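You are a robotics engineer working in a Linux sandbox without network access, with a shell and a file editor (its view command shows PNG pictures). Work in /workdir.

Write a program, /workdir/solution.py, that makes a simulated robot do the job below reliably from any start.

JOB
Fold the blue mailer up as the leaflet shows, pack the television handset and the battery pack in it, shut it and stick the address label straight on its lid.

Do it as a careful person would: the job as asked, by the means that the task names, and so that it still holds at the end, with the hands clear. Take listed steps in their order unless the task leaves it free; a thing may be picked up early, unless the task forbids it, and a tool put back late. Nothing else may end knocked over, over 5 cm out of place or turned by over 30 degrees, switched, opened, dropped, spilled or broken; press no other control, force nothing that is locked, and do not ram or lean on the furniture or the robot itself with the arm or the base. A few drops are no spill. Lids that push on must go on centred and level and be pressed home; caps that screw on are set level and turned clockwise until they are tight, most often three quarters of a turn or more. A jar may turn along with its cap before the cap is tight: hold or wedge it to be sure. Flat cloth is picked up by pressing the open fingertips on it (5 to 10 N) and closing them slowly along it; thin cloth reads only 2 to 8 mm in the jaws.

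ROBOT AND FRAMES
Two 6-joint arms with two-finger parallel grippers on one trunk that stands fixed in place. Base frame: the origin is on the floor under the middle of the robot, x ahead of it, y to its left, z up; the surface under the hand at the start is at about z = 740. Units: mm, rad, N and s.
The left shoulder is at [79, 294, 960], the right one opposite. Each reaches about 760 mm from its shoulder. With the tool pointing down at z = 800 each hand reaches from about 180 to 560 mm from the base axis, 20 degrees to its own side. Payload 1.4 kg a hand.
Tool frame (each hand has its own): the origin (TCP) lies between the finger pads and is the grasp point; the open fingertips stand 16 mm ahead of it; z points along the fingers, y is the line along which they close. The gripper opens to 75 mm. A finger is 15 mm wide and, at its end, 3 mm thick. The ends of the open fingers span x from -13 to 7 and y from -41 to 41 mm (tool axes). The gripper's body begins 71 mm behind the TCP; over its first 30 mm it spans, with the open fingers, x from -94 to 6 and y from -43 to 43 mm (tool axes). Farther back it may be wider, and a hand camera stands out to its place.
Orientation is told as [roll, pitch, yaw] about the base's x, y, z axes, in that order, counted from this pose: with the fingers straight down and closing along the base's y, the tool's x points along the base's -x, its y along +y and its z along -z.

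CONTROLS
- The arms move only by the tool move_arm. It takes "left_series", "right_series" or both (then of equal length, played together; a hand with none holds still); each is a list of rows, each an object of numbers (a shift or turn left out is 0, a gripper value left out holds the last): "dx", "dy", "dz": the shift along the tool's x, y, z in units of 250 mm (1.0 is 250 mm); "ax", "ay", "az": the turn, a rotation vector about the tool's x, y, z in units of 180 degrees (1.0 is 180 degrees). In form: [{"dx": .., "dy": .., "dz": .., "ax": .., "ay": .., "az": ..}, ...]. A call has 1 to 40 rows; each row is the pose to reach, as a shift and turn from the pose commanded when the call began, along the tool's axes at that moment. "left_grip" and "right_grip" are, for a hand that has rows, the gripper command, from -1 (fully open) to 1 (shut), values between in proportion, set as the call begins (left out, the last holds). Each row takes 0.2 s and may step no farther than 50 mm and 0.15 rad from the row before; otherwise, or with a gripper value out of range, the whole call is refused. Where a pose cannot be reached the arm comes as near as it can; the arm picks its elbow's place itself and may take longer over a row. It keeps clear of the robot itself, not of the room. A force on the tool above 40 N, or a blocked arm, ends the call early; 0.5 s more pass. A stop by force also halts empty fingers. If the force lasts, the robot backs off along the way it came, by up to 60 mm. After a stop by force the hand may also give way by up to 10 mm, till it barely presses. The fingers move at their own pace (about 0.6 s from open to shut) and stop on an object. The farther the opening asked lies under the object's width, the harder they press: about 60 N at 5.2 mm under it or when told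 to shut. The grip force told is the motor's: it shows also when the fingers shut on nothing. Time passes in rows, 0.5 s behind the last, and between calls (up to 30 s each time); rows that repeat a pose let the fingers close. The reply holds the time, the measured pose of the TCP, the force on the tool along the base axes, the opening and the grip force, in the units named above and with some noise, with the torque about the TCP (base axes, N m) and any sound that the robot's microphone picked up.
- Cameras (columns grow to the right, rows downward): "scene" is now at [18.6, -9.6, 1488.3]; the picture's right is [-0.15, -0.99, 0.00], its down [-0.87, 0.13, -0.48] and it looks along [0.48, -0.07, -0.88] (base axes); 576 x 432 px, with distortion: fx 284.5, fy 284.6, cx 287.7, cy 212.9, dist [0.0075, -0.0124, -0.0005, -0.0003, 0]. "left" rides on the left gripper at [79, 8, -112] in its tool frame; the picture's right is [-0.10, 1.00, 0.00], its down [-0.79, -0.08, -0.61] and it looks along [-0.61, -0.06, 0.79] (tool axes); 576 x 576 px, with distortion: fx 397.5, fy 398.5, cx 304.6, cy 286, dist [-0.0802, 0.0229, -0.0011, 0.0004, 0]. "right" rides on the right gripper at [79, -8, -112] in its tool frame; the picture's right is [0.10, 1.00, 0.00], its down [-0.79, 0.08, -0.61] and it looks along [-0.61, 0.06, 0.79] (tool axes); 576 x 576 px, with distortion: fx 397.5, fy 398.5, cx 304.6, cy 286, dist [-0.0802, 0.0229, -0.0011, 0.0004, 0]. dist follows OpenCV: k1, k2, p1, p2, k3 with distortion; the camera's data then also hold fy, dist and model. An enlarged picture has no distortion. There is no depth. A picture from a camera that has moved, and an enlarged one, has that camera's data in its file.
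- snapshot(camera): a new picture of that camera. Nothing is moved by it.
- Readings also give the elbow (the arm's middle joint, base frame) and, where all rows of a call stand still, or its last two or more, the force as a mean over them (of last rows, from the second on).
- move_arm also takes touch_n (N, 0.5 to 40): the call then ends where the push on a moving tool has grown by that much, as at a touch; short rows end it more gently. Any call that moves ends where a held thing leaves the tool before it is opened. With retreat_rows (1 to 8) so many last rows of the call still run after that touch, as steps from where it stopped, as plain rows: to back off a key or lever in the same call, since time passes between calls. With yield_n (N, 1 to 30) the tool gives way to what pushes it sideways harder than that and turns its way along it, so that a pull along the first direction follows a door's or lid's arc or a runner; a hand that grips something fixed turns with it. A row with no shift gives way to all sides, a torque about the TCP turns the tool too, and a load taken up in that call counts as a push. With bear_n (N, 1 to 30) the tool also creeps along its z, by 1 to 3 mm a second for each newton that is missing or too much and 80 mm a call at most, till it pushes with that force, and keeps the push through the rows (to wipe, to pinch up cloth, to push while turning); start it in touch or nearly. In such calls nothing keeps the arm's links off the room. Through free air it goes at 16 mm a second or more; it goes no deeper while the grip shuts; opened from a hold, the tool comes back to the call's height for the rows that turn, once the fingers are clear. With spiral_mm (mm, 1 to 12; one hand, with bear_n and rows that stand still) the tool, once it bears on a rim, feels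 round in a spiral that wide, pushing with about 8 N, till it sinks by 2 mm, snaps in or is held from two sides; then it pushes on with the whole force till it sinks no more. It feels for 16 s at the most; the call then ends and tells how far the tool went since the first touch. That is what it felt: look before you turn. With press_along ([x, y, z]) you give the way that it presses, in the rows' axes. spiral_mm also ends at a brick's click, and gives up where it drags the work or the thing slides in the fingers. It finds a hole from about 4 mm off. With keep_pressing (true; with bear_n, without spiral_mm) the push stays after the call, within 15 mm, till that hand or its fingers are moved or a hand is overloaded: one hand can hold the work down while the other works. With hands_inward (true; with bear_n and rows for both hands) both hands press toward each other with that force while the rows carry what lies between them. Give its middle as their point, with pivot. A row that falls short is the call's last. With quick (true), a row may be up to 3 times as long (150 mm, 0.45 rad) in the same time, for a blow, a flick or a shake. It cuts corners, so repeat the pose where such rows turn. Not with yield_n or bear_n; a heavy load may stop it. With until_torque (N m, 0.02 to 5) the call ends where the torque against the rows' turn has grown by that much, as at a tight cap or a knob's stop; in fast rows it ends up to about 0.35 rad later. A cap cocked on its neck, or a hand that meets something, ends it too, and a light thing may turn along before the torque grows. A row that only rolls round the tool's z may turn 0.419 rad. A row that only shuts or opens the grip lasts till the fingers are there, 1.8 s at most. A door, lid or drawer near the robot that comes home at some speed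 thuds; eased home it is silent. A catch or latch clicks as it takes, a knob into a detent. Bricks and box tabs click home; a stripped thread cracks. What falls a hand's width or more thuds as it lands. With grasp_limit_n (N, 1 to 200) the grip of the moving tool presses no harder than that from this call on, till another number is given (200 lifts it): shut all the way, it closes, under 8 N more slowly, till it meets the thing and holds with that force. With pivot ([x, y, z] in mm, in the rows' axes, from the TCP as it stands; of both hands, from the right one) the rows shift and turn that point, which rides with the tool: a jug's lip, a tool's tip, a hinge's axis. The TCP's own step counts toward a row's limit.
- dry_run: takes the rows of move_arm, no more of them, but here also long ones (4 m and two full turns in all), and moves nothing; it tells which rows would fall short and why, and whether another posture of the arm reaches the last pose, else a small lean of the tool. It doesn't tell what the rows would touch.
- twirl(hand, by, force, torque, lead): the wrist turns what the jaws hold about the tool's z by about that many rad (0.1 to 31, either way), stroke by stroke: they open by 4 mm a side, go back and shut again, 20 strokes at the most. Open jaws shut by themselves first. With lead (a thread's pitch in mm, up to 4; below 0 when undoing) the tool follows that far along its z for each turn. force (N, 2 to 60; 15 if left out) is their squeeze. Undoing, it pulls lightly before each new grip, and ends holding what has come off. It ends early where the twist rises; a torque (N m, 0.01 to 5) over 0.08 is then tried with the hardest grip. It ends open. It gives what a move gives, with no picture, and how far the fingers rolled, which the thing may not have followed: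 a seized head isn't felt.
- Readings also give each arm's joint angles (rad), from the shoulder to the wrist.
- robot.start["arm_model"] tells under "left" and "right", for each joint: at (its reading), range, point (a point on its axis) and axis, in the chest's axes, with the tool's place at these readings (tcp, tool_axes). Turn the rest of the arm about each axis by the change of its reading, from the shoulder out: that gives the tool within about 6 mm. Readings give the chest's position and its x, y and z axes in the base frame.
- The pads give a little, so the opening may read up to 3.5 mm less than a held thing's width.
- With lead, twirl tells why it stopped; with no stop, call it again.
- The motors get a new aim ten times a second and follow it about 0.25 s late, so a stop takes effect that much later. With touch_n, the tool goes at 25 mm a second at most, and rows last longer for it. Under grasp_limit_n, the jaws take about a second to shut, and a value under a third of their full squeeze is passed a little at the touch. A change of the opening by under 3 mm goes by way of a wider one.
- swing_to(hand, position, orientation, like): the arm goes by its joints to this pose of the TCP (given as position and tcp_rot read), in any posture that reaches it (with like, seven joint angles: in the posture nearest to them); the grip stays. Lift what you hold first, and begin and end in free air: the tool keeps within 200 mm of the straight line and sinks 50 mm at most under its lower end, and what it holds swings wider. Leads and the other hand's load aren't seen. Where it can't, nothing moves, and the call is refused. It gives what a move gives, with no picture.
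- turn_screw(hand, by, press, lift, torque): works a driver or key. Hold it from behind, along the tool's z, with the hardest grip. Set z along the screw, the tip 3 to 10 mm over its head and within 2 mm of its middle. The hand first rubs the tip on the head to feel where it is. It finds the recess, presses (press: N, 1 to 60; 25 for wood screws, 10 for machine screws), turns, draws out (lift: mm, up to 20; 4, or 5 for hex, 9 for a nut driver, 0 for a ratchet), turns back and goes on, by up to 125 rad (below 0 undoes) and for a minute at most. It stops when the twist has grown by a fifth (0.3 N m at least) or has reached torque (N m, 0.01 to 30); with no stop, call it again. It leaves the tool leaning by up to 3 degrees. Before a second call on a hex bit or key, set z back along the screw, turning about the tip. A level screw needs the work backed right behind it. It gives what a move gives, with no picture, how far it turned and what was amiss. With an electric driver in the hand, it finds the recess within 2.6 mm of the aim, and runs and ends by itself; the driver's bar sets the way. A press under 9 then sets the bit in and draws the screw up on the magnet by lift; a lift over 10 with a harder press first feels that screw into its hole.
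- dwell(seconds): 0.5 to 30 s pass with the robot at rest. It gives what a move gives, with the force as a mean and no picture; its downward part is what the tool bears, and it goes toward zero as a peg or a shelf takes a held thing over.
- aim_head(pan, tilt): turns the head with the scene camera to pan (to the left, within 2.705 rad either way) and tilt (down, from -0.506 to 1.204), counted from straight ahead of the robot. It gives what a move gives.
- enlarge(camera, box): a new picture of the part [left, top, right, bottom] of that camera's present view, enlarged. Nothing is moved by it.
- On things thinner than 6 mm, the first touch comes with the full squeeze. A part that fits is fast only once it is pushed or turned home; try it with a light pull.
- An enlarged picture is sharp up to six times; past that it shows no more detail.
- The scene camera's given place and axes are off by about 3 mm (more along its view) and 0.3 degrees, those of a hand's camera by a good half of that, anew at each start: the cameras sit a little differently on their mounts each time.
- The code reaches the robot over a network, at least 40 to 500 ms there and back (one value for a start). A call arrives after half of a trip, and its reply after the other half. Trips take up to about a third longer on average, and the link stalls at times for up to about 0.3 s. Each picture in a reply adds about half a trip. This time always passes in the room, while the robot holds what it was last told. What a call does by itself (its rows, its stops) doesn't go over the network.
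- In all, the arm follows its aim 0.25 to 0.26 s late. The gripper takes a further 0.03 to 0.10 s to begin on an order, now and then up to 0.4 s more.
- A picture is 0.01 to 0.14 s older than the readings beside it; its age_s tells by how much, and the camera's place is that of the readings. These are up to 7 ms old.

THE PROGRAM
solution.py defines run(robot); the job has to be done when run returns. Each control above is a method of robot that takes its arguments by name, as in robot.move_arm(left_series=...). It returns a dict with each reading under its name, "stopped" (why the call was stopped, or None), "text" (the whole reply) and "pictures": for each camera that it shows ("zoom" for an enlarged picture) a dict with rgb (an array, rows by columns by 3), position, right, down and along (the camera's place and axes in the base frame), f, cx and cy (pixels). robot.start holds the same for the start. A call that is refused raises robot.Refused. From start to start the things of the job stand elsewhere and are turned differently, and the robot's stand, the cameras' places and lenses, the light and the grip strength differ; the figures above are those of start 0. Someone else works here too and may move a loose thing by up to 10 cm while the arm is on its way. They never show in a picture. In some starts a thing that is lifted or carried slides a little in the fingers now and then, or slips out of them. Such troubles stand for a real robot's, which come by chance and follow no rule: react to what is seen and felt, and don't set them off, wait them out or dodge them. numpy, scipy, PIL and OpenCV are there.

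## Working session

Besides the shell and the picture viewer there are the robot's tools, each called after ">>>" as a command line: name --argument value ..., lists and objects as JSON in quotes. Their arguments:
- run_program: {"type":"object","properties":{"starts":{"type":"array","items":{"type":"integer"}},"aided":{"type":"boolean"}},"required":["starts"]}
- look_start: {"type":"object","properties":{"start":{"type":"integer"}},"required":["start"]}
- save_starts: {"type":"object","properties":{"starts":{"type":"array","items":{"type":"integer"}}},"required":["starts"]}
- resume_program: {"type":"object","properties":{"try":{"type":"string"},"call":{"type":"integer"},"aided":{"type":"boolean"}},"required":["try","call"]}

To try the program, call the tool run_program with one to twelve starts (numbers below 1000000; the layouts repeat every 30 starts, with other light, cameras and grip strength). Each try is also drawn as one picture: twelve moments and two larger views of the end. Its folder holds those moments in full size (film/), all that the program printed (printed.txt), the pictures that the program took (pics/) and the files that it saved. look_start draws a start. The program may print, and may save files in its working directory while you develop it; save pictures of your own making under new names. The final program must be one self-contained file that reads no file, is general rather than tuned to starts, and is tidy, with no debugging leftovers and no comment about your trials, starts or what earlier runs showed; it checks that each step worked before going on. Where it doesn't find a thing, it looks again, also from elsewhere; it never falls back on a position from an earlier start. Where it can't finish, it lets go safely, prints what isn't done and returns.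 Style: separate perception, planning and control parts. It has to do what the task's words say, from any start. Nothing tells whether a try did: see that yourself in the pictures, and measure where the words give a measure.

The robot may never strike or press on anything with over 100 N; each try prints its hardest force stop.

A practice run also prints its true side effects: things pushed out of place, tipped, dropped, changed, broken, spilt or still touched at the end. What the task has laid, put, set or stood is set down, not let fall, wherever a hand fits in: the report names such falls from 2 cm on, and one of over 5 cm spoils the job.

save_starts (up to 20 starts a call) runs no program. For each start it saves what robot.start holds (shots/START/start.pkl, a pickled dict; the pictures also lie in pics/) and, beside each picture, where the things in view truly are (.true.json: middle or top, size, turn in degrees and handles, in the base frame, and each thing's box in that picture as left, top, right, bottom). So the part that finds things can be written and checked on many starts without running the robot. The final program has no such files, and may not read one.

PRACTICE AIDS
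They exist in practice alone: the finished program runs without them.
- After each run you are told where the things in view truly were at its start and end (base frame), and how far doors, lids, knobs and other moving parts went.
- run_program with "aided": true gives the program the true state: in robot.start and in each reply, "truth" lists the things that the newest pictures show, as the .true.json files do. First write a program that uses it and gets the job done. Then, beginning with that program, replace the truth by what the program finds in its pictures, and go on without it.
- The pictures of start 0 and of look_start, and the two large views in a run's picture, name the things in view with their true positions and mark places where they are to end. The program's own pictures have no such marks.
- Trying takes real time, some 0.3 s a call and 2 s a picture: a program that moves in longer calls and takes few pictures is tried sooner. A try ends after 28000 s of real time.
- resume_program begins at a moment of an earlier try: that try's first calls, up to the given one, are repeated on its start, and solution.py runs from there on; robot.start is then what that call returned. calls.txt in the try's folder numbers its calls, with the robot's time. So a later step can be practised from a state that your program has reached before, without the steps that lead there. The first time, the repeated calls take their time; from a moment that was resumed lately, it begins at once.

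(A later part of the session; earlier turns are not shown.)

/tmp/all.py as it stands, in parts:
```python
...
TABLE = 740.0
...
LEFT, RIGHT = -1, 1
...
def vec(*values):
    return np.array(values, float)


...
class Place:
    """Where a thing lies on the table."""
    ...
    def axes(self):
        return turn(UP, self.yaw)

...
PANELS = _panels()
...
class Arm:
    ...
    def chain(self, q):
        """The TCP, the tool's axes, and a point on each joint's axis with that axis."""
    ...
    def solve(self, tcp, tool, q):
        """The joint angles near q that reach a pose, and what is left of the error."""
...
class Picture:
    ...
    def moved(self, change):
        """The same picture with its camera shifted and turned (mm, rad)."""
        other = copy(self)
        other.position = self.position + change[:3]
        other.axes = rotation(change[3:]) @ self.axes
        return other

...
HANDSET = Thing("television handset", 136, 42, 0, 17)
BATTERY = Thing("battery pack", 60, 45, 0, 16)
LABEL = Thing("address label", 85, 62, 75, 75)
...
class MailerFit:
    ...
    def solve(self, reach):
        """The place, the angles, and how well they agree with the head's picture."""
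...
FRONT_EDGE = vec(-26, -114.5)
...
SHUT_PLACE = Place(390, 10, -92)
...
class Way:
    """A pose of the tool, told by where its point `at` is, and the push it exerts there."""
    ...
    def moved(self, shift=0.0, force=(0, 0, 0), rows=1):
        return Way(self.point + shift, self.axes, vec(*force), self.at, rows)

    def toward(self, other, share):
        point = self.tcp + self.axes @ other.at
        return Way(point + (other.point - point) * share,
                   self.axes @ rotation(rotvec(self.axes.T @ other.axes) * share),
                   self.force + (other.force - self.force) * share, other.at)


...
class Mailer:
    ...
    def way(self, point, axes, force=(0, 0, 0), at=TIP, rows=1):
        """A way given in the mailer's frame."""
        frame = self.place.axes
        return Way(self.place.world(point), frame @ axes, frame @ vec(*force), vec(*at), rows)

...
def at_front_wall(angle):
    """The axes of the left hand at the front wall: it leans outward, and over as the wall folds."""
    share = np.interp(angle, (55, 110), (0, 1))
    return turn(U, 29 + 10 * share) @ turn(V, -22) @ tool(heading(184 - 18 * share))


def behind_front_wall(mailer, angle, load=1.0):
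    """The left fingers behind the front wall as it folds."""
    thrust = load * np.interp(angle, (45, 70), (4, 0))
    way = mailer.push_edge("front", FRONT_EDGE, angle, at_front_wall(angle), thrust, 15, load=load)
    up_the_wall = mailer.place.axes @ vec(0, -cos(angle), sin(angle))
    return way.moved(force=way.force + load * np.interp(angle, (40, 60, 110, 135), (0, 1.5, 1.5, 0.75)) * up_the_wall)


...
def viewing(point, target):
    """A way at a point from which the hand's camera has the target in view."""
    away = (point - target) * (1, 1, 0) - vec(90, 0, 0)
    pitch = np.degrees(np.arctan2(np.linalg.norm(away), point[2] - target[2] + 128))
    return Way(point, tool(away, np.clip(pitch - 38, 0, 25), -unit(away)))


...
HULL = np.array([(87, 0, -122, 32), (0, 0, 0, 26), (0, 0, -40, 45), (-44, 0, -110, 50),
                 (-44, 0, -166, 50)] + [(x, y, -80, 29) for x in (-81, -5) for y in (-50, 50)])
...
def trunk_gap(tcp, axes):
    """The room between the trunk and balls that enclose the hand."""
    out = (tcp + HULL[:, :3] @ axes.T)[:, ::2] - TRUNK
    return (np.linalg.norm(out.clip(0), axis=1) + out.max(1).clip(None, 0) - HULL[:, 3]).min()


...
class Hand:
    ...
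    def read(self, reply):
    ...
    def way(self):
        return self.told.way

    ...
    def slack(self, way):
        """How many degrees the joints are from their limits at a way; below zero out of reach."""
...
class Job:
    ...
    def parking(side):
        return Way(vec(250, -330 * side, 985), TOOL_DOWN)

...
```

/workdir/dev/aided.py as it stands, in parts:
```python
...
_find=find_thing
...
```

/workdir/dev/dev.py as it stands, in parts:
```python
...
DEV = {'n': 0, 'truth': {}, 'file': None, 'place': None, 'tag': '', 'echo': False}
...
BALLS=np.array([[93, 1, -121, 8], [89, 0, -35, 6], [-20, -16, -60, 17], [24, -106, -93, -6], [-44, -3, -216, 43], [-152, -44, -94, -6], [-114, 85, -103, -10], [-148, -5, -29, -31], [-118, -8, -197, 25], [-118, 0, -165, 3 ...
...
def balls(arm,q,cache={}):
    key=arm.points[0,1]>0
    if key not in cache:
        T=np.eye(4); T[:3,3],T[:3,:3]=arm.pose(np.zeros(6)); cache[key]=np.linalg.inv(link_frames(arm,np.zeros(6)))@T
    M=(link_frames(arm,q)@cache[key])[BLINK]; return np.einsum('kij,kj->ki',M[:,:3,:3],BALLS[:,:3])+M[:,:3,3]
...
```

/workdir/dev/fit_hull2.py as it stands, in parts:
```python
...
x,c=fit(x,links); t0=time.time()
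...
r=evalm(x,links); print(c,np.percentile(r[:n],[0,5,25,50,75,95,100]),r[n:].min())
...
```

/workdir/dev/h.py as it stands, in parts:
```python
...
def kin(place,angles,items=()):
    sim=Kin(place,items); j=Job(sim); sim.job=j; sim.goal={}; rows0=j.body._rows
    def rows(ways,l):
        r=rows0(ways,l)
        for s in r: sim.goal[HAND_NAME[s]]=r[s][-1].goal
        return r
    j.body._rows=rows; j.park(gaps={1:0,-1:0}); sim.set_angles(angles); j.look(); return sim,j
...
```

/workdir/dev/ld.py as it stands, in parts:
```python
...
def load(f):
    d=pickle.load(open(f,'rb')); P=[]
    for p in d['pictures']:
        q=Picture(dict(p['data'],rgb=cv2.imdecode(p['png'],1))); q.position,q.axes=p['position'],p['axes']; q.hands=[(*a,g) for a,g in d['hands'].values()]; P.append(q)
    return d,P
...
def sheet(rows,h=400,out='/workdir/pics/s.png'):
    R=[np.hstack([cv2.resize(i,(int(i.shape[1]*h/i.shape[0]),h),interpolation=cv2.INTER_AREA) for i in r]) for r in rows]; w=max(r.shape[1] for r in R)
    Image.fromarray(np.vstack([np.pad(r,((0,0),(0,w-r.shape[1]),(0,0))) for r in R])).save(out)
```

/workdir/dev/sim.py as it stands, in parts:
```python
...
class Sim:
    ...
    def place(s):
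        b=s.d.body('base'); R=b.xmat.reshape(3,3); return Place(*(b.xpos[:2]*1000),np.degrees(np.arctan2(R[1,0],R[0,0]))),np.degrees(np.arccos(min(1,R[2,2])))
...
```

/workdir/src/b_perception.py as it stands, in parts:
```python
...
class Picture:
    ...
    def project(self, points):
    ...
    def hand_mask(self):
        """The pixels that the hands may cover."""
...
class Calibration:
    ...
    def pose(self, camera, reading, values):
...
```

```bash
cd /workdir; for s in 194 35 45 46 68 93 67 70 71 73 77; do echo "=== $s"; awk '/--- find the label/{f=1} f' runs/088_start$s/log.txt | grep -v '^\[\|NEAR\|checkpoint\|^---' | cut -c1-170 | tr '\n' ';' ; echo; done; awk '/--- find the label/{f=1} f' runs/088_start67/log.txt | cut -c1-200
```

```text
=== 194
   found address label  (array([ 316.5, -407.5,  166.8]), array([0.7, 2.8, 0.3]));## (392,6,-92) 0.98 Rw=84!93 Lw=82!93;   label None;    television handset [ 2. 28. 12.] 179 0;    battery pack [ -3. -15.  11.] -1 0;## (396,-16,-78) 0.99 T=84 Rw=76 Lw=89;   label None;    television handset [ 2. 29. 12.] -180 0;    battery pack [ -3. -15.  11.] 0 0;   found address label near (array([ 318.5, -412.8,  166.8]), array([ 2.7, -2.4,  0.3]));   rise 3.5;## (396,-16,-78) 0.98;   label Place(x=23.268890380859375, y=-1.2442207336425781, yaw=-1.4320961236953735);    television handset [ 1. 28. 12.] 179 0;    battery pack [ -3. -15.  11.] -1 0;    address label [24. -2. 62.] -1 3;## (396,-16,-79) 0.98;   label Place(x=23.35639190673828, y=-1.6055717468261719, yaw=-1.2453641891479492);    television handset [ 2. 29. 12.] -180 0;    battery pack [ -3. -15.  11.] -1 0;    address label [24. -2. 62.] -1 3;real time 2286;
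=== 35
   found address label  None;   found address label  (array([ 388.5, -473.8,  172.8]), array([-3.7,  2.9, -0.7]));## (402,8,-92) 0.98 Rw=84!93 Lw=82!90;   label None;    television handset [ 8. 28. 12.] 1 0;    battery pack [ -3. -16.  11.] -180 0;   found address label near (array([ 387.5, -485.5,  172.5]), array([-4.7, -8.8, -1. ]));   rise 1.25;## (402,8,-92) 0.97 Rw=84!93 Lw=82!90;   label Place(x=23.7119140625, y=-1.801666259765625, yaw=-0.8550973534584045);    television handset [ 8. 28. 12.] 1 0;    battery pack [ -3. -16.  11.] -180 0;    address label [23. -1. 62.] -1 3;## (400,8,-92) 0.97 Rw=84!93 Lw=82!90;   label Place(x=24.0, y=-1.0, yaw=-0.0);    television handset [ 9. 28. 12.] 0 0;    battery pack [ -3. -16.  11.] -180 0;    address label [24. -1. 62.] -1 3;real time 1975;
=== 45
   found address label  (array([ 431.2, -369.2,  170.2]), array([1.9, 4. , 0.3]));## (389,4,-92) 0.98 Rw=84!92 Lw=82!93;   label None;    television handset [-0. 31. 12.] 0 0;    battery pack [ -3. -13.  11.] -180 0;   found address label near (array([ 426.5, -374.5,  170. ]), array([-2.8, -1.2,  0. ]));   rise -2.0;## (387,4,-92) 0.97 Rw=84!92 Lw=82!93;   label Place(x=22.0, y=-1.5, yaw=-0.0);    television handset [-1. 31. 12.] 0 0;    battery pack [ -2. -12.  11.] -180 0;    address label [22.  0. 62.] 0 3;## (385,4,-93) 0.97 Rw=84!92 Lw=82!93;   label Place(x=21.999984741210938, y=-0.5000076293945312, yaw=-0.0);    television handset [ 0. 31. 12.] 0 0;    battery pack [ -2. -12.  11.] -180 0;    address label [22. -1. 62.] -1 3;real time 2268;
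=== 46
   found address label  (array([ 358. , -316. ,  149.8]), array([1.6, 2. , 0.5]));## (387,6,-91) 0.98 Lw=82!93;   label None;    television handset [-3. 30. 12.] -1 0;    battery pack [ -2. -13.  11.] -1 0;   found address label near (array([ 358.8, -318. ,  150. ]), array([2.3, 0. , 0.7]));   rise 0.5;## (386,6,-91) 0.98 Lw=82!93;   label Place(x=21.243606567382812, y=-1.7299118041992188, yaw=-0.7638984322547913);    television handset [-3. 31. 12.] -1 0;    battery pack [ -2. -13.  11.] -1 0;    address label [21. -1. 62.] 0 3;## (386,6,-91) 0.97 Lw=82!93;   label Place(x=20.999984741210938, y=-2.5000076293945312, yaw=-0.0);    television handset [-2. 30. 12.] -1 0;    battery pack [ -2. -14.  11.] -1 0;    address label [22. -2. 62.] -1 3;real time 2211;
=== 68
   found address label  (array([ 342.8, -308.5,  160.2]), array([0.6, 2. , 0.2]));## (395,6,-91) 0.98 Lw=82!91;   label None;    television handset [ 3. 31. 12.] -180 0;    battery pack [ -2. -14.  11.] -1 0;   found address label near (array([ 343.8, -309.2,  160. ]), array([ 1.6,  1.3, -0.1]));   rise 5.75;## (394,6,-91) 0.97 Lw=82!91;   label Place(x=24.0, y=0.5, yaw=-0.0);    television handset [ 3. 31. 12.] -180 0;    battery pack [ -2. -13.  11.] -1 0;    address label [24.  1. 62.] 0 3;## (392,6,-92) 0.97 Lw=82!91;   label Place(x=23.999984741210938, y=1.4999923706054688, yaw=-0.0);    television handset [ 4. 30. 12.] -180 0;    battery pack [ -2. -14.  11.] -1 0;    address label [24.  1. 62.] 0 3;real time 2183;
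=== 93
   found address label  (array([ 295.2, -362.8,  195.8]), array([2.7, 2.1, 0.7]));## (388,6,-92) 0.99 Lw=82!92;   label None;    television handset [ 3. 31. 12.] 0 0;    battery pack [ -2. -12.  11.] -180 0;## (395,-19,-78) 0.98 T=84 Rw=77 Lw=90;   label None;    television handset [ 3. 31. 12.] 0 0;    battery pack [ -3. -13.  11.] -180 0;   found address label near (array([ 291.5, -364.2,  196. ]), array([-1. ,  0.6,  1. ]));   rise -4.0;## (395,-19,-78) 0.98;   label Place(x=25.947433471679688, y=-2.9500732421875, yaw=1.4688034057617188);    television handset [ 3. 31. 12.] 0 0;    battery pack [ -3. -13.  11.] 179 0;    address label [26. -3. 62.] 1 3;## (394,-20,-79) 0.98;   label Place(x=25.6824951171875, y=-3.2518272399902344, yaw=1.54815673828125);    television handset [ 3. 30. 12.] 0 0;    battery pack [ -2. -13.  11.] -180 0;    address label [27. -3. 62.] 1 3;real time 2118;
=== 67
   found address label  None;   found address label  (array([ 347.5, -466. ,  153.5]), array([2.9, 4.1, 0.2]));## (386,4,-91) 0.99 Rw=84!92 Lw=82!93;   label None;    television handset [ 5. 31. 12.] -180 0;    battery pack [  3. -12.  11.] 0 0;   found address label near (array([ 347.5, -475. ,  153.2]), array([ 2.9, -4.9, -0.1]));   rise 7.0;## (386,4,-92) 0.98 Rw=84!92 Lw=82!92;   label Place(x=27.857986450195312, y=0.22762680053710938, yaw=-3.5763344764709473);    television handset [ 5. 31. 12.] -180 0;    battery pack [  3. -13.  11.] 0 0;    address label [28. -0. 62.] -4 3;## (384,4,-92) 0.98 Rw=84!92 Lw=82!92;   label Place(x=27.7198486328125, y=1.0175132751464844, yaw=-3.5763344764709473);    television handset [ 4. 31. 12.] -180 0;    battery pack [  2. -13.  11.] 0 0;    address label [28. -1. 62.] -4 3;real time 2086;
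=== 70
   found address label  (array([ 405.2, -429.2,  186.2]), array([0.7, 4.5, 0.2]));## (388,6,-92) 0.98 Rw=84!97 Lw=82!92;   label None;    television handset [ 6. 18. 12.] 179 0;    battery pack [  5. -21.  21.] 179 28;## (395,-28,-64) 0.99 T=83 Rw=78!97 Lw=96;   label None;    television handset [ 5. 19. 12.] -180 0;    battery pack [  5. -20.  21.] -180 28;   found address label near (array([ 406.8, -438.5,  186. ]), array([ 2.2, -4.7, -0.1]));   rise 1.5;## (395,-29,-64) 0.99 Rw=78!97;   label Place(x=22.46862030029297, y=-0.5693740844726562, yaw=-1.1457629203796387);    television handset [ 5. 19. 12.] -180 0;    battery pack [  5. -21.  21.] -180 28;    address label [24. -1. 62.] 0 3;## (395,-29,-65) 0.99 Rw=78!97;   label Place(x=22.499984741210938, y=-1.0000076293945312, yaw=-0.0);    television handset [ 5. 17. 12.] 179 0;    battery pack [  5. -21.  20.] 179 28;    address label [24. -2. 62.] 0 3;real time 2100;
=== 71
   found address label  None;   found address label  None;   found address label  None;   found address label  None;   found address label  None;   found address label  None;   found address label  None;   found address label  (array([ 371.5, -527. ,  213. ]), array([1.9, 1.7, 0.6]));## (385,8,-92) 0.99 Rw=84!94 Lw=82!92;   label None;    television handset [-1. 31. 12.] -180 0;    battery pack [ -1. -12.  11.] -180 0;## (397,-28,-61) 1.00 T=83 Rw=84!94 Lw=95;   label None;    television handset [-0. 31. 12.] -180 0;    battery pack [ -0. -13.  11.] -180 0;   found address label near (array([ 362.5, -533.5,  213.2]), array([-7.1, -4.8,  0.9]));   rise -2.5;## (397,-28,-61) 0.99 Rw=84!94;   label Place(x=20.0, y=-2.0, yaw=-0.0);    television handset [-0. 31. 12.] -180 0;    battery pack [ -0. -13.  11.] -180 0;    address label [20. -2. 62.]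 0 3;## (396,-28,-61) 0.99 Rw=84!94;   label Place(x=19.499984741210938, y=-2.9999923706054688, yaw=-0.0);    television handset [-0. 31. 12.] -180 0;    battery pack [ -0. -13.  11.] 179 0;    address label [21. -3. 62.] 0 3;real time 2033;
=== 73
   found address label  (array([ 407.5, -283.8,  181.5]), array([0.2, 1.9, 0.6]));## (394,6,-91) 0.98 Lw=82!93;   label None;    television handset [ 3. 30. 12.] -180 0;    battery pack [ -4. -13.  11.] 0 0;   found address label near (array([ 409. , -286. ,  181.5]), array([ 1.7, -0.3,  0.6]));   rise 2.0;## (394,6,-91) 0.97 Lw=82!93;   label Place(x=23.499984741210938, y=-2.9999923706054688, yaw=-0.0);    television handset [ 3. 30. 12.] 179 0;    battery pack [ -5. -13.  11.] -1 0;    address label [24. -3. 62.] 0 3;## (392,6,-92) 0.98 Lw=82!93;   label Place(x=23.499984741210938, y=-1.9999923706054688, yaw=-0.0);    television handset [ 3. 31. 12.] -180 0;    battery pack [ -4. -13.  11.] 0 0;    address label [24. -2. 62.] 0 3;real time 2141;
=== 77
   found address label  (array([ 388. , -372.5,  199. ]), array([ 1.7,  3.6, -0. ]));## (392,5,-91) 0.98 Lw=82!92;   label None;    television handset [ 2. 30. 12.] -180 0;    battery pack [ -5. -13.  11.] 0 0;## (400,-26,-60) 0.99 T=84 Lw=98;   label None;    television handset [ 3. 31. 12.] -180 0;    battery pack [ -6. -13.  11.] 0 0;   found address label near (array([ 386.5, -377.8,  198.8]), array([ 0.2, -1.7, -0.3]));   rise -1.0;## (400,-26,-60) 0.98;   label Place(x=23.499984741210938, y=-8.0, yaw=-0.0);    television handset [ 2. 30. 12.] -180 0;    battery pack [ -6. -13.  11.] 0 0;    address label [24. -8. 62.] -1 3;## (400,-26,-61) 0.98;   label Place(x=23.999984741210938, y=-8.5, yaw=-0.0);    television handset [ 2. 30. 12.] -180 0;    battery pack [ -5. -13.  11.]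 0 0;    address label [24. -9. 62.] 0 3;real time 2137;
--- find the label (call 533)
   found address label  None
   found address label  (array([ 347.5, -466. ,  153.5]), array([2.9, 4.1, 0.2]))
## (386,4,-91) 0.99 Rw=84!92 Lw=82!93
   label None
    television handset [ 5. 31. 12.] -180 0
    battery pack [  3. -12.  11.] 0 0
=== checkpoint 542 at call 542
--- stick the label on (call 542)
[543] stick_label<work_through t=1181 |r[448 -72 149] P[ 3.   1.6 -2.1] g75 F=83
   found address label near (array([ 347.5, -475. ,  153.2]), array([ 2.9, -4.9, -0.1]))
   rise 7.0
[550] insist<take_label t=1194 |r[457 -73 173] P[ 1.3  0.5 -1.4] g0
[551] lay_label<stick_label t=1198 |r[ 20  -9 135] P[ 0.4 -0.7  0.4] g0
[552] lay_label<stick_label t=1201 |r[ 22 -12 122] P[ 0.3  0.6 -0.4] g0 |l[-95  47 123] P[-0.5 -0.2  0.3] g0
[553] lay_label<stick_label t=1205 |r[ 22 -29  76] P[ 0.1 -0.5  0.5] g0
[554] lay_label<stick_label t=1207 |l[15 17 83] P[-0.9 -0.5  0.4] g0
[556] insist<lay_label t=1211 |r[ 22 -29  76] P[ 0.1 -0.3  0.2] g14 Lw=92
[557] insist<lay_label t=1214 |r[ 21 -65 103] P[ 0.1  0.2 -0.3] g14
## (386,4,-92) 0.98 Rw=84!92 Lw=82!92
   label Place(x=27.857986450195312, y=0.22762680053710938, yaw=-3.5763344764709473)
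    television handset [ 5. 31. 12.] -180 0
    battery pack [  3. -13.  11.] 0 0
    address label [28. -0. 62.] -4 3
=== checkpoint 563 at call 563
--- rub the label down (call 563)
[566] rub_label<work_through t=1235 |r[ 44 -26  59] P[ 2.1 -1.2 -1.7] g0 box(385,11,-91,t0)
## (384,4,-92) 0.98 Rw=84!92 Lw=82!92
   label Place(x=27.7198486328125, y=1.0175132751464844, yaw=-3.5763344764709473)
    television handset [ 4. 31. 12.] -180 0
    battery pack [  2. -13.  11.] 0 0
    address label [28. -1. 62.] -4 3
=== checkpoint 572 at call 572
real time 2086
```

```bash
cd /workdir; cat > /tmp/b4.py <<'E'
exec(open('/workdir/dev/ld.py').read())
os.chdir('/tmp')
for x in (393,400,407,414):
  for yaw in (-94,-90,-86):
    m=Mailer(Place(x,70,yaw),dict.fromkeys(PANELS,0.0))
    prop=m.way((FRONT_EDGE[0] + 9, FRONT_EDGE[1] + 10, 2), at_front_wall(0))
    w=prop.moved(m.place.axes @ vec(0, -26, 12))
    g=lambda w:round(trunk_gap(w.tcp,w.axes))
    print(x,yaw,'wait',g(w),'prop',g(prop),'fold',[g(behind_front_wall(m,a)) for a in(16,30,45,60,90)],'re',g(behind_front_wall(m,16,0).moved(m.place.axes@V*-14)))
print((w.tcp+HULL[:,:3]@w.axes.T).round(),HULL[:,3])
E
python3 /tmp/b4.py; grep -h "left trunk\|right trunk" runs/088_start*/log.txt | sort | uniq -c | sort -k1nr | head -20; grep -B2 -A1 -- '--- fold the front wall' runs/088_start*/log.txt | grep '##\|NEAR' | cut -c1-70
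```

```text
393 -94 wait -18 prop 8 fold [1, 6, 16, 26, 34] re -13
393 -90 wait -17 prop 9 fold [2, 8, 17, 27, 35] re -12
393 -86 wait -14 prop 12 fold [5, 10, 20, 30, 36] re -9
400 -94 wait -11 prop 15 fold [8, 13, 23, 33, 41] re -6
400 -90 wait -10 prop 16 fold [9, 15, 24, 34, 42] re -5
400 -86 wait -7 prop 19 fold [12, 17, 27, 36, 43] re -2
407 -94 wait -4 prop 22 fold [15, 20, 30, 40, 48] re 1
407 -90 wait -3 prop 23 fold [16, 22, 31, 41, 49] re 2
407 -86 wait 0 prop 26 fold [19, 24, 34, 43, 50] re 5
414 -94 wait 3 prop 29 fold [22, 27, 37, 47, 55] re 8
414 -90 wait 4 prop 30 fold [23, 29, 38, 48, 56] re 9
414 -86 wait 7 prop 33 fold [26, 31, 41, 50, 57] re 12
[[222. 205. 835.]
 [275.  82. 767.]
 [256.  96. 800.]
 [220.  79. 872.]
 [194.  98. 918.]
 [189.  28. 838.]
 [276.  41. 884.]
 [193.  99. 811.]
 [281. 111. 857.]] [32 26 45 50 50 29 29 29 29]
      2    NEAR {'left trunk': (-3, 20)}
      2    NEAR {'left trunk': (-4, 20)}
      2    NEAR {'left trunk': (2, 0)}
      1    NEAR {'left trunk': (-1, 2)}
      1    NEAR {'left trunk': (-10, 21)}
      1    NEAR {'left trunk': (-17, 1)}
      1    NEAR {'left trunk': (-5, 21)}
      1    NEAR {'left trunk': (-6, 21)}
      1    NEAR {'left trunk': (-7, 0)}
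      1    NEAR {'left trunk': (-7, 20)}
      1    NEAR {'left trunk': (-7, 21)}
      1    NEAR {'left trunk': (-8, 20)}
      1    NEAR {'left trunk': (-9, 20)}
      1    NEAR {'left trunk': (3, 0)}
      1    NEAR {'left trunk': (5, 0)}
      1    NEAR {'left trunk': (5, 20)}
      1    NEAR {'left trunk': (6, 0)}
      1    NEAR {'left trunk': (7, 0)}
runs/088_start194/log.txt-## (410,70,-90) 0.98 B=82 L=-34 T=2 Rw=26 Rb
runs/088_start35/log.txt-## (400,70,-91) 1.00 B=80 L=-32 Rw=22 Rbe=-7 
runs/088_start35/log.txt-   NEAR {'left trunk': (-3, 20)}
runs/088_start45/log.txt-## (400,70,-91) 0.98 B=79 L=-31 Rw=24 Rbe=-7 
runs/088_start45/log.txt-   NEAR {'left trunk': (-9, 20)}
runs/088_start45/log.txt-## (403,72,-91) 0.98 T=-1 Lbe=48
runs/088_start46/log.txt-## (403,70,-90) 0.99
runs/088_start46/log.txt-   NEAR {'left trunk': (-3, 20)}
runs/088_start60/log.txt-## (395,71,-89) 0.99 B=83 L=-35 Rw=17 Rbe=-14
runs/088_start60/log.txt-   NEAR {'left trunk': (-10, 21)}
runs/088_start67/log.txt-## (396,70,-90) 0.99 B=81 L=-34 Rw=19 Rbe=-10
runs/088_start67/log.txt-   NEAR {'left trunk': (-6, 21)}
runs/088_start67/log.txt-## (396,72,-90) 0.99 Lbe=50
runs/088_start68/log.txt-## (400,71,-90) 0.97 B=80 L=-32 Rw=29 Rbe=-8 
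runs/088_start68/log.txt-   NEAR {'left trunk': (5, 20)}
runs/088_start68/log.txt-## (413,66,-91) 0.97 B=82 L=-33 Rw=27 Rbe=-11
runs/088_start70/log.txt-## (398,70,-92) 1.00 B=82 L=-34 Rw=20 Rbe=-10
runs/088_start70/log.txt-   NEAR {'left trunk': (-4, 20)}
runs/088_start71/log.txt-## (400,71,-91) 0.99 B=82 L=-33 T=0 Rw=31 Rbe
runs/088_start71/log.txt-   NEAR {'left trunk': (-4, 20)}
runs/088_start73/log.txt-## (397,70,-89) 0.97 B=79 L=-31 Rw=20 Rbe=-8 
runs/088_start73/log.txt-   NEAR {'left trunk': (-7, 20)}
runs/088_start77/log.txt-## (398,72,-91) 0.99 B=82 L=-34 T=5 Rw=21 Rbe
runs/088_start77/log.txt-   NEAR {'left trunk': (-7, 21)}
runs/088_start77/log.txt-## (398,72,-91) 0.99 F=1
runs/088_start77/log.txt-   NEAR {'left trunk': (-8, 20)}
runs/088_start93/log.txt-## (400,70,-90) 0.99 B=81 L=-33 Rw=20 Rbe=-8 
runs/088_start93/log.txt-   NEAR {'left trunk': (-5, 21)}
```

```bash
cd /workdir; cat > /tmp/b5.py <<'E'
exec(open('/workdir/dev/ld.py').read())
import sys
DEV['v']=1
ims=[]
for f in sorted(glob.glob(f'/workdir/runs/{sys.argv[1]}/thing_*.pkl')):
    d,P=load(f)
    if d['thing']=='address label':
        print(f[-8:],_find(P[0],LABEL,d['near'] and Place(**d['near']))); ims.append(np.clip(P[0].rgb,0,255).astype(np.uint8))
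sheet([ims[i:i+3] for i in range(0,len(ims),3)],380)
E
python3 /tmp/b5.py 088_start71
```

```text
   cand address label [584. -60.   0.] True 0.99 0.46 False
   cand address label [ 352. -544.   90.] False 0.47 0.0 False
   cand address label [ 592. -236.    0.] False 0.71 0.2 False
0495.pkl None
   cand address label [584. -60.   0.] True 0.99 0.46 False
   cand address label [ 620. -648.   40.] True 0.99 0.65 False
0497.pkl None
   cand address label [ 564. -240.    0.] False 0.61 0.1 False
0498.pkl None
   cand address label [ 372. -528.   30.] False 0.79 0.02 True
   cand address label [588. -60.   0.] True 0.97 0.45 False
   cand address label [ 592. -236.    0.] False 0.71 0.2 False
0500.pkl None
   cand address label [ 352. -536.  130.] False 0.69 0.0 False
0501.pkl None
   cand address label [ 224. -496.  150.] True 0.99 0.46 False
   cand address label [ 304. -544.   60.] True 0.99 0.65 False
   cand address label [ 176. -464.  150.] True 0.97 0.38 False
   cand address label [ 336. -584.  130.] True 1.0 0.64 False
   cand address label [588. -60.   0.] True 0.97 0.53 False
   cand address label [ 592. -236.    0.] False 0.71 0.2 False
0503.pkl None
   cand address label [584. -80.  40.] True 0.91 0.37 False
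   cand address label [ 576. -232.  100.] False 0.69 0.18 False
   cand address label [ 620. -256.    0.] True 0.82 0.42 False
0504.pkl None
   cand address label [ 372. -528.   30.] True 0.97 0.02 True
0506.pkl Place(x=np.float64(371.5), y=np.float64(-527.0), yaw=np.float64(213.0))
   cand address label [ 360. -532.   30.] True 0.95 0.03 True
0524.pkl Place(x=np.float64(362.5), y=np.float64(-533.5), yaw=np.float64(213.25))
```

View /workdir/pics/s.png

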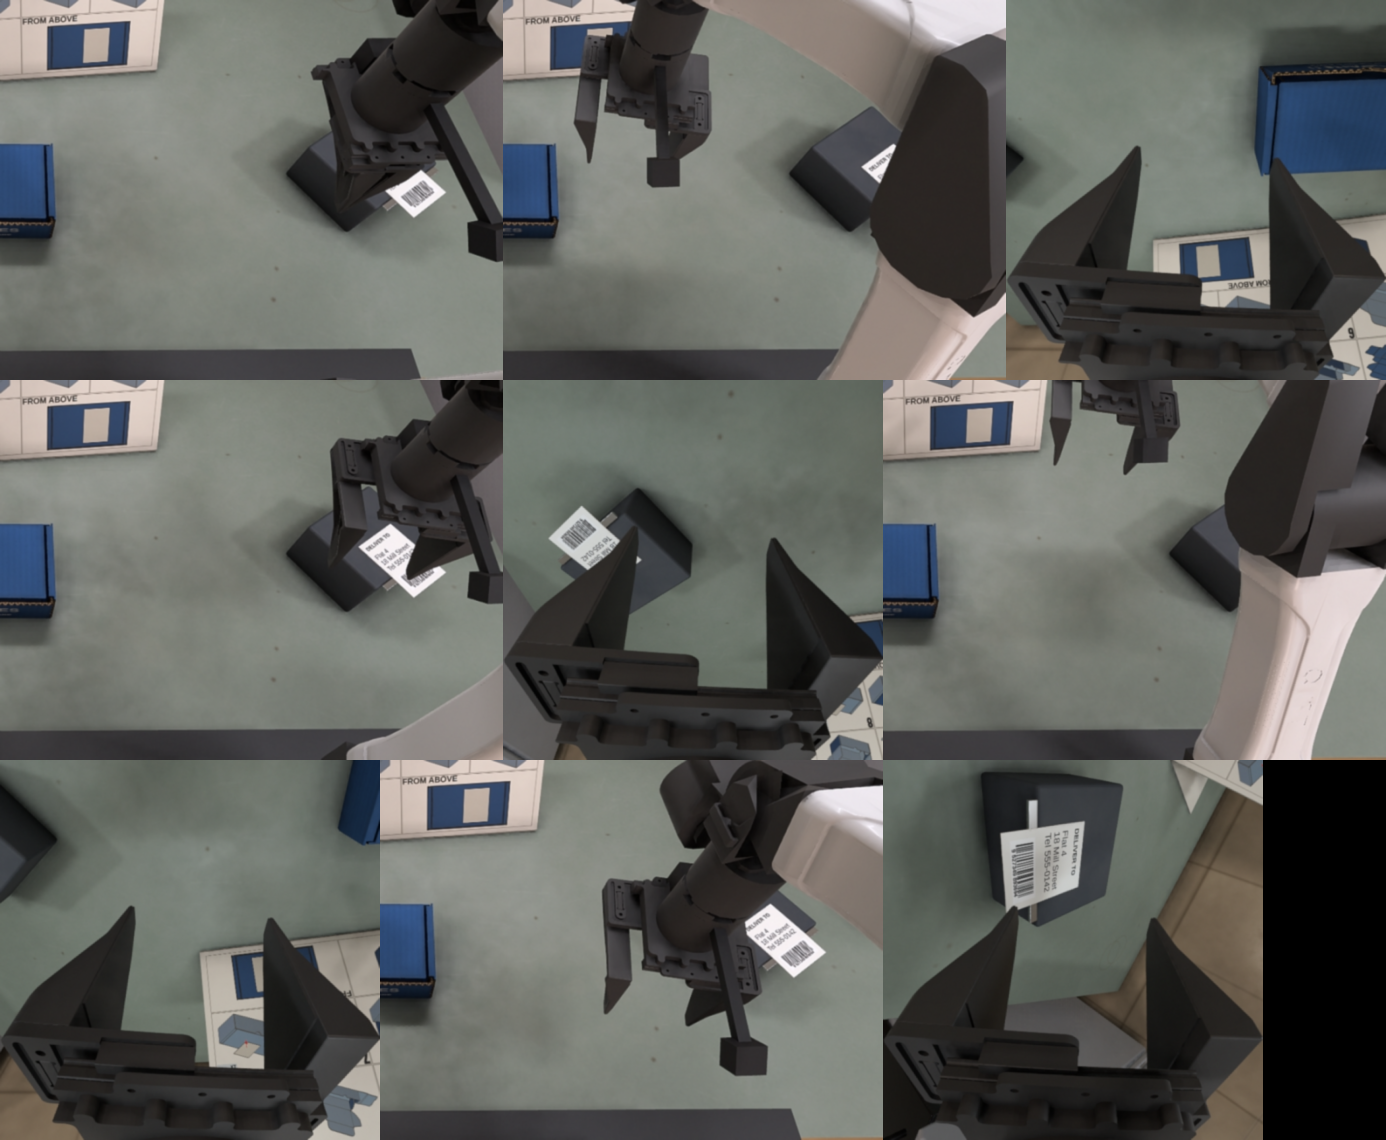

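```bash
cd /workdir; grep -n "class Picture" -A62 src/b_perception.py; cat > /tmp/b6.py <<'E'
exec(open('/workdir/dev/ld.py').read())
os.chdir('/tmp')
sim,j=kin(SHUT_PLACE,{}); DEV['job']=j
d,P=load('/workdir/runs/088_start71/thing_0498.pkl'); hp=P[0]
tcp0,ax0=d['hands'][RIGHT][0]; relp=ax0.T@(hp.position-tcp0); rela=ax0.T@hp.axes
mask=hp.hand_mask(); print(mask.shape,mask.mean(),relp)
d2,P2=load('/workdir/runs/088_start71/thing_0495.pkl'); eye=P2[0].position; print(eye)
h=j.hands[RIGHT]
def q_of(way):
    joints,start=h.arm.home,Way(*h.arm.pose(h.arm.home),at=np.zeros(3))
    for s in(.3,.6,1):
        st=start.toward(way,s); joints,e=h.arm.solve(st.tcp,st.axes,joints)
    return joints
def head_sees(q,pts):
    B=balls(h.arm,q); r=BALLS[:,3]+22
    D=unit_rows(pts-eye); v=B-eye; t=D@v.T; dist=np.sqrt(np.maximum((v**2).sum(1)[None]-t**2,0))
    return not (dist<r[None]).any()
def unit_rows(a): return a/np.linalg.norm(a,axis=1)[:,None]
def hand_sees(way,pts):
    hp.position=way.tcp+way.axes@relp; hp.axes=way.axes@rela; px=hp.project(pts).round().astype(int)
    if (px<8).any() or (px>567).any(): return False
    return not mask[px[:,1],px[:,0]].any()
import pickle
res={}
for thing,xs,ys in((LABEL,range(250,541,35),range(260,571,35)),(BATTERY,range(230,700,55),range(90,560,55)),(HANDSET,range(240,620,55),range(110,560,55))):
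    grid=[(x,y) for x in xs for y in ys]; R=max(thing.length*.45,30)
    pts={g:np.array([(g[0]+a*R,-g[1]+b*R,TABLE+thing.top) for a,b in((0,0),(1,0),(-1,0),(0,1),(0,-1),(.7,.7),(-.7,.7),(.7,-.7),(-.7,-.7))]) for g in grid}
    def cov(way):
        q=q_of(way); return np.array([(head_sees(q,pts[g]),hand_sees(way,pts[g])) for g in grid])
    C={'park':cov(j.parking(RIGHT))*(1,0)}
    for x in (200,230,300,330,370,430):
        for y in (150,200,260,280,330,400,460):
            for dx,dy in((130,40),(130,120),(60,140),(130,-60)):
                w=viewing(vec(x,-y,TABLE+190),vec(x+dx,-y-dy,TABLE))
                if h.slack(w)>8: C[x,y,dx,dy]=cov(w)
    res[thing.name]=(grid,C)
    cur=sum(C[k].sum(1) for k in['park',(330,150,130,40),(300,400,130,40),(430,260,130,40),(230,280,130,40)] if k in C)
    print(thing.name); print(cur.reshape(len(xs),-1))
pickle.dump(res,open('/tmp/cov.pkl','wb'))
E
time python3 /tmp/b6.py
```

```text
10:class Picture:
11-    """A picture with its camera's lens and place, and its colours measured against the table's."""
12-
13-    def __init__(self, data):
14-        self.rgb = cv2.GaussianBlur(data["rgb"].astype(np.float32), (0, 0), 0.7)
15-        self.position = vec(*data["position"])
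16-        self.axes = Rotation.from_matrix(
17-            np.column_stack([data["right"], data["down"], data["along"]])).as_matrix()
18-        self.focal = vec(data["f"], data.get("fy", data["f"]))
19-        self.centre = vec(data["cx"], data["cy"])
20-        self.distortion = data.get("dist", np.zeros(5))
21-        self.size = vec(*self.rgb.shape[1::-1])
22-        self.reading = None
23-        self.hands = []             # the TCP, axes and opening of each
24-        red, green, blue = np.log(self.rgb + 6).transpose(2, 0, 1)
25-        layers = np.dstack([blue - red, 2 * green - red - blue, self.rgb.sum(2)])
26-        table = self._table_colour(layers)
27-        self.blue = (layers[..., 0] - table[0]) / CARD_TINT
28-        self.green = layers[..., 1] - table[1]
29-        self.light = layers[..., 2] / table[2]
30-
31-    def _table_colour(self, layers):
32-        """The colour that the greener of the plain pixels on the table top have."""
33-        x, y = np.mgrid[270:640:4.0, -560:460:4.0]
34-        seen = self.sample(layers, self.project(np.stack([x, y, x * 0 + TABLE], -1))).reshape(-1, 3)
35-        plain = seen[(np.abs(seen[:, 0]) < 0.3) & (seen[:, 2] > 150) & (seen[:, 1] > 0.05)]
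36-        if len(plain) < 30:
37-            return vec(0, 0.14, np.percentile(layers[..., 2], 80))
38-        return np.median(plain[plain[:, 1] >= np.percentile(plain[:, 1], 25)], 0)
39-
40-    def moved(self, change):
41-        """The same picture with its camera shifted and turned (mm, rad)."""
42-        other = copy(self)
43-        other.position = self.position + change[:3]
44-        other.axes = rotation(change[3:]) @ self.axes
45-        return other
46-
47-    def project(self, points):
48-        local = (points - self.position) @ self.axes
49-        flat = np.clip(local[..., :2] / np.maximum(local[..., 2:], 1), -1.3, 1.3)
50-        k1, k2, p1, p2, k3 = self.distortion
51-        x, y = flat[..., 0], flat[..., 1]
52-        r2 = x * x + y * y
53-        gain = 1 + r2 * (k1 + r2 * (k2 + r2 * k3))
54-        bent = np.stack([x * gain + 2 * p1 * x * y + p2 * (r2 + 2 * x * x),
55-                         y * gain + 2 * p2 * x * y + p1 * (r2 + 2 * y * y)], -1)
56-        return bent * self.focal + self.centre
57-
58-    def sample(self, layer, pixels):
59-        """A layer's values at pixels; not a number outside the picture."""
60-        pixels = pixels.astype(np.float32)
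61-        return cv2.remap(layer, pixels[..., 0], pixels[..., 1], cv2.INTER_LINEAR,
62-                         borderMode=cv2.BORDER_CONSTANT, borderValue=np.nan)
63-
64-    def hand_mask(self):
65-        """The pixels that the hands may cover."""
66-        finger = ((8, -1, 18), (8, 6, 18), (-13, 6, 18), (-13, -1, 18), (12, 18, -42),
67-                  (22, -1, -66), (22, 33, -66), (-25, 33, -66), (-25, -1, -66))
68-        body = [(x, y, z) for x in (-95, 25) for y in (-65, 65) for z in (-64, -110, -190)]
69-        mask = np.zeros(self.light.shape, np.float32)
70-        for tcp, axes, gap in self.hands:
71-            for part in [body] + [[(x, side * (gap / 2 + y), z) for x, y, z in finger] for side in SIDES]:
72-                points = tcp + np.array(part) @ axes.T
(576, 576) 0.49145207 [  77.8   -6.8 -112.3]
[  18.5   -5.4 1483.4]
address label
[[6 6 4 4 4 3 2 3 2]
 [6 7 6 5 5 3 3 4 3]
 [6 8 5 5 5 5 3 2 3]
 [5 6 5 4 5 5 3 3 2]
 [4 3 2 3 4 4 3 2 2]
 [4 4 3 3 4 3 2 2 2]
 [4 4 2 2 2 3 2 2 2]
 [5 3 2 3 3 2 3 2 2]
 [5 4 2 3 3 2 2 1 1]]
battery pack
[[5 6 6 6 6 5 5 4 3]
 [5 6 5 8 8 6 5 5 3]
 [7 5 5 7 8 5 5 5 4]
 [6 5 5 7 6 8 6 4 3]
 [5 7 6 6 4 4 5 4 2]
 [6 7 6 5 4 4 3 5 2]
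 [5 5 4 5 5 3 3 2 3]
 [5 5 4 5 5 2 3 2 2]
 [5 5 4 4 3 3 1 2 2]]
television handset
[[5 6 6 6 5 4 4 2 2]
 [4 4 5 5 6 4 4 3 3]
 [5 5 5 6 5 5 5 2 2]
 [5 5 4 5 3 2 2 3 2]
 [5 6 5 4 3 2 3 1 2]
 [5 4 4 4 2 2 1 1 2]
 [5 4 4 5 3 2 2 2 1]]
real	0m9.595s
user	0m9.675s
sys	0m0.081s
```

```bash
cd /workdir; python3 - <<'E'
s=open('/tmp/b6.py').read()
s=s.replace("B=balls(h.arm,q); r=BALLS[:,3]+22","J=h.arm.chain(q)[2]; S=np.vstack([np.linspace(a,b,8) for a,b in zip(J[:-1],J[1:])]); tcp,ax=h.arm.pose(q); H=tcp+HULL[:,:3]@ax.T; B=np.vstack([S,H]); r=np.r_[[62]*len(S),HULL[:,3]+6]")
s=s.replace("R=max(thing.length*.45,30)","R=max(thing.length*.5,30)")
s+='''
keys=[k for k in res['address label'][1] if k!='park']
M={k:np.concatenate([res[t][1][k].sum(1) for t in res]) for k in keys+['park']}
w=np.concatenate([[2.0 if t=='address label' else 1.0]*len(res[t][0]) for t in res])
def score(c): return (w*(1-0.25**c)).sum()/w.sum()
for n in(4,5):
  ch=[]
  for it in range(4*n):
    if len(ch)==n: ch.pop(0)
    base=M['park']+sum(M[k] for k in ch); ch.append(max(keys,key=lambda k:score(base+M[k])))
  print(ch,score(M['park']+sum(M[k] for k in ch)),'old',score(sum(M[k] for k in['park',(330,150,130,40),(300,400,130,40),(430,260,130,40),(230,280,130,40)] if k in M)))
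  print(np.hstack([sum(res[t][1][k].sum(1) for k in ch+['park']).reshape(len({g[0] for g in res[t][0]}),-1)[:7] for t in res]))
'''
open('/tmp/b6.py','w').write(s)
E
python3 /tmp/b6.py
```

```text
(576, 576) 0.49145207 [  77.8   -6.8 -112.3]
[  18.5   -5.4 1483.4]
address label
[[6 5 3 2 2 2 0 0 0]
 [5 6 5 3 2 2 2 1 1]
 [4 6 5 3 2 1 0 0 0]
 [3 4 5 2 2 0 0 0 0]
 [3 3 3 2 2 1 0 0 0]
 [5 4 4 3 4 1 0 0 0]
 [4 3 2 2 1 0 0 0 0]
 [4 2 2 1 1 0 0 0 0]
 [4 3 2 1 1 0 0 0 0]]
battery pack
[[5 6 6 6 6 3 2 1 0]
 [5 6 6 8 7 5 3 4 1]
 [7 6 5 7 7 5 3 2 1]
 [6 5 5 7 5 8 4 0 0]
 [5 6 6 6 4 5 4 1 0]
 [5 6 6 5 3 3 2 2 0]
 [4 4 4 5 4 2 1 1 0]
 [5 4 4 5 4 3 1 1 0]
 [5 4 4 3 3 3 3 1 0]]
television handset
[[5 6 6 6 3 0 1 0 0]
 [5 5 5 5 4 2 1 1 1]
 [6 5 5 4 4 3 2 0 0]
 [4 5 4 3 3 2 0 0 0]
 [4 6 5 4 2 1 1 0 0]
 [4 4 4 3 2 1 0 0 0]
 [4 4 4 4 2 1 1 0 0]]
[(200, 460, 130, 120), (200, 460, 60, 140), (300, 460, 60, 140), (370, 460, 130, 40)] 0.9858907063802084 old 0.6995272168926164
[[5 5 5 7 6 5 4 3 1 5 5 5 5 6 7 6 2 3 5 5 5 5 5 3 2 2 1]
 [5 5 5 5 4 4 5 3 1 5 5 5 5 6 7 8 7 5 5 5 5 5 5 6 3 4 1]
 [5 5 5 4 5 5 4 3 1 5 5 5 5 6 8 6 7 7 5 5 5 5 5 4 5 4 2]
 [5 5 5 6 6 5 6 4 1 5 5 5 5 7 8 6 6 8 5 5 5 5 6 5 5 5 2]
 [5 5 5 5 5 5 5 3 2 5 5 5 5 6 6 5 5 5 5 5 5 5 5 4 5 4 2]
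 [5 5 6 4 4 5 5 2 2 5 5 5 5 5 6 4 5 5 5 5 5 5 5 4 4 5 2]
 [5 5 5 5 4 4 5 3 2 5 5 5 5 5 5 5 5 5 5 5 5 5 5 4 4 4 3]]
[(200, 460, 130, 120), (200, 460, 60, 140), (300, 460, 60, 140), (370, 460, 130, 40), (200, 460, 60, 140)] 0.9918845307593253 old 0.6995272168926164
[[ 6  6  6  9  8  7  6  4  1  6  6  6  6  7  9  8  3  4  6  6  6  6  6  4  3  3  1]
 [ 6  6  6  6  5  5  6  4  2  6  6  6  6  7  9 10  9  7  6  6  6  6  6  8  4  5  2]
 [ 6  6  6  5  6  6  5  4  1  6  6  6  6  7 10  7  8  9  6  6  6  6  6  5  6  5  3]
 [ 6  6  6  7  7  6  7  5  1  6  6  6  6  8 10  7  7 10  6  6  6  6  7  6  6  6  3]
 [ 6  6  6  6  6  6  6  4  2  6  6  6  6  7  7  6  6  6  6  6  6  6  6  5  6  5  3]
 [ 6  6  7  5  5  6  6  3  3  6  6  6  6  6  7  5  6  6  6  6  6  6  6  5  5  6  3]
 [ 6  6  6  6  5  5  6  4  3  6  6  6  6  6  6  6  6  6  6  6  6  6  6  5  5  5  4]]
```

```bash
cd /workdir; python3 - <<'E'
s=open('/tmp/b6.py').read()
s=s.replace("for x in (200,230,300,330,370,430)","for x in (180,210,250,330,370,430)").replace("(150,200,260,280,330,400,460)","(150,260,370,400,430)")
s=s.replace("for n in(4,5):","for n in(3,4):").replace("len(ch)==n: ch.pop(0)","len(ch)==n: ch.pop(0)").replace("max(keys,key","max([k for k in keys if all(k[:2]!=c[:2] for c in ch)],key")
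open('/tmp/b7.py','w').write(s)
E
python3 /tmp/b7.py | tail -16
```

```text
[(180, 430, 60, 140), (210, 430, 60, 140), (330, 430, 60, 140)] 0.9468240176930147 old 0.5185834099264706
[[4 4 4 6 5 4 2 2 1 4 4 4 4 5 6 5 4 2 4 4 4 4 4 3 2 1 1]
 [4 4 4 5 3 3 3 2 1 4 4 4 4 6 6 5 7 3 4 4 4 4 4 5 2 2 1]
 [4 4 4 3 4 4 3 2 0 4 4 4 4 5 7 4 5 4 4 4 4 4 4 3 4 2 0]
 [4 4 4 4 4 4 3 0 0 4 4 4 4 5 5 4 4 4 4 4 4 4 5 4 4 3 0]
 [4 4 5 4 4 4 3 2 0 4 4 4 4 5 5 3 4 3 4 4 4 4 4 3 3 2 2]
 [4 4 4 3 3 3 2 3 1 4 4 4 4 4 4 3 3 3 4 4 4 4 4 3 3 2 2]
 [4 4 4 4 3 3 2 2 2 4 4 4 4 4 4 3 3 2 4 4 4 4 4 3 3 2 2]]
[(180, 430, 60, 140), (210, 430, 60, 140), (330, 430, 60, 140), (430, 400, 130, 120)] 0.9609561994964001 old 0.5185834099264706
[[5 5 5 6 5 4 2 2 1 5 5 5 5 6 7 5 4 2 5 5 5 5 5 3 2 1 1]
 [5 5 5 6 3 3 3 2 1 5 5 5 5 7 7 5 7 3 5 5 5 5 5 5 2 2 1]
 [5 5 5 4 5 4 3 2 0 5 5 5 5 6 8 5 5 5 5 5 5 5 5 4 4 2 0]
 [5 5 5 5 5 4 3 1 0 5 5 5 5 6 6 6 6 5 5 5 5 5 6 5 5 4 0]
 [5 5 6 5 5 6 4 3 1 5 5 5 6 7 7 5 6 4 5 5 5 5 6 5 5 3 2]
 [5 5 5 5 5 5 3 3 1 5 5 5 6 6 6 5 5 3 5 5 5 5 5 5 5 2 2]
 [5 6 6 6 5 4 2 2 2 5 5 5 6 5 5 5 4 3 5 5 5 5 5 4 4 2 2]]
```

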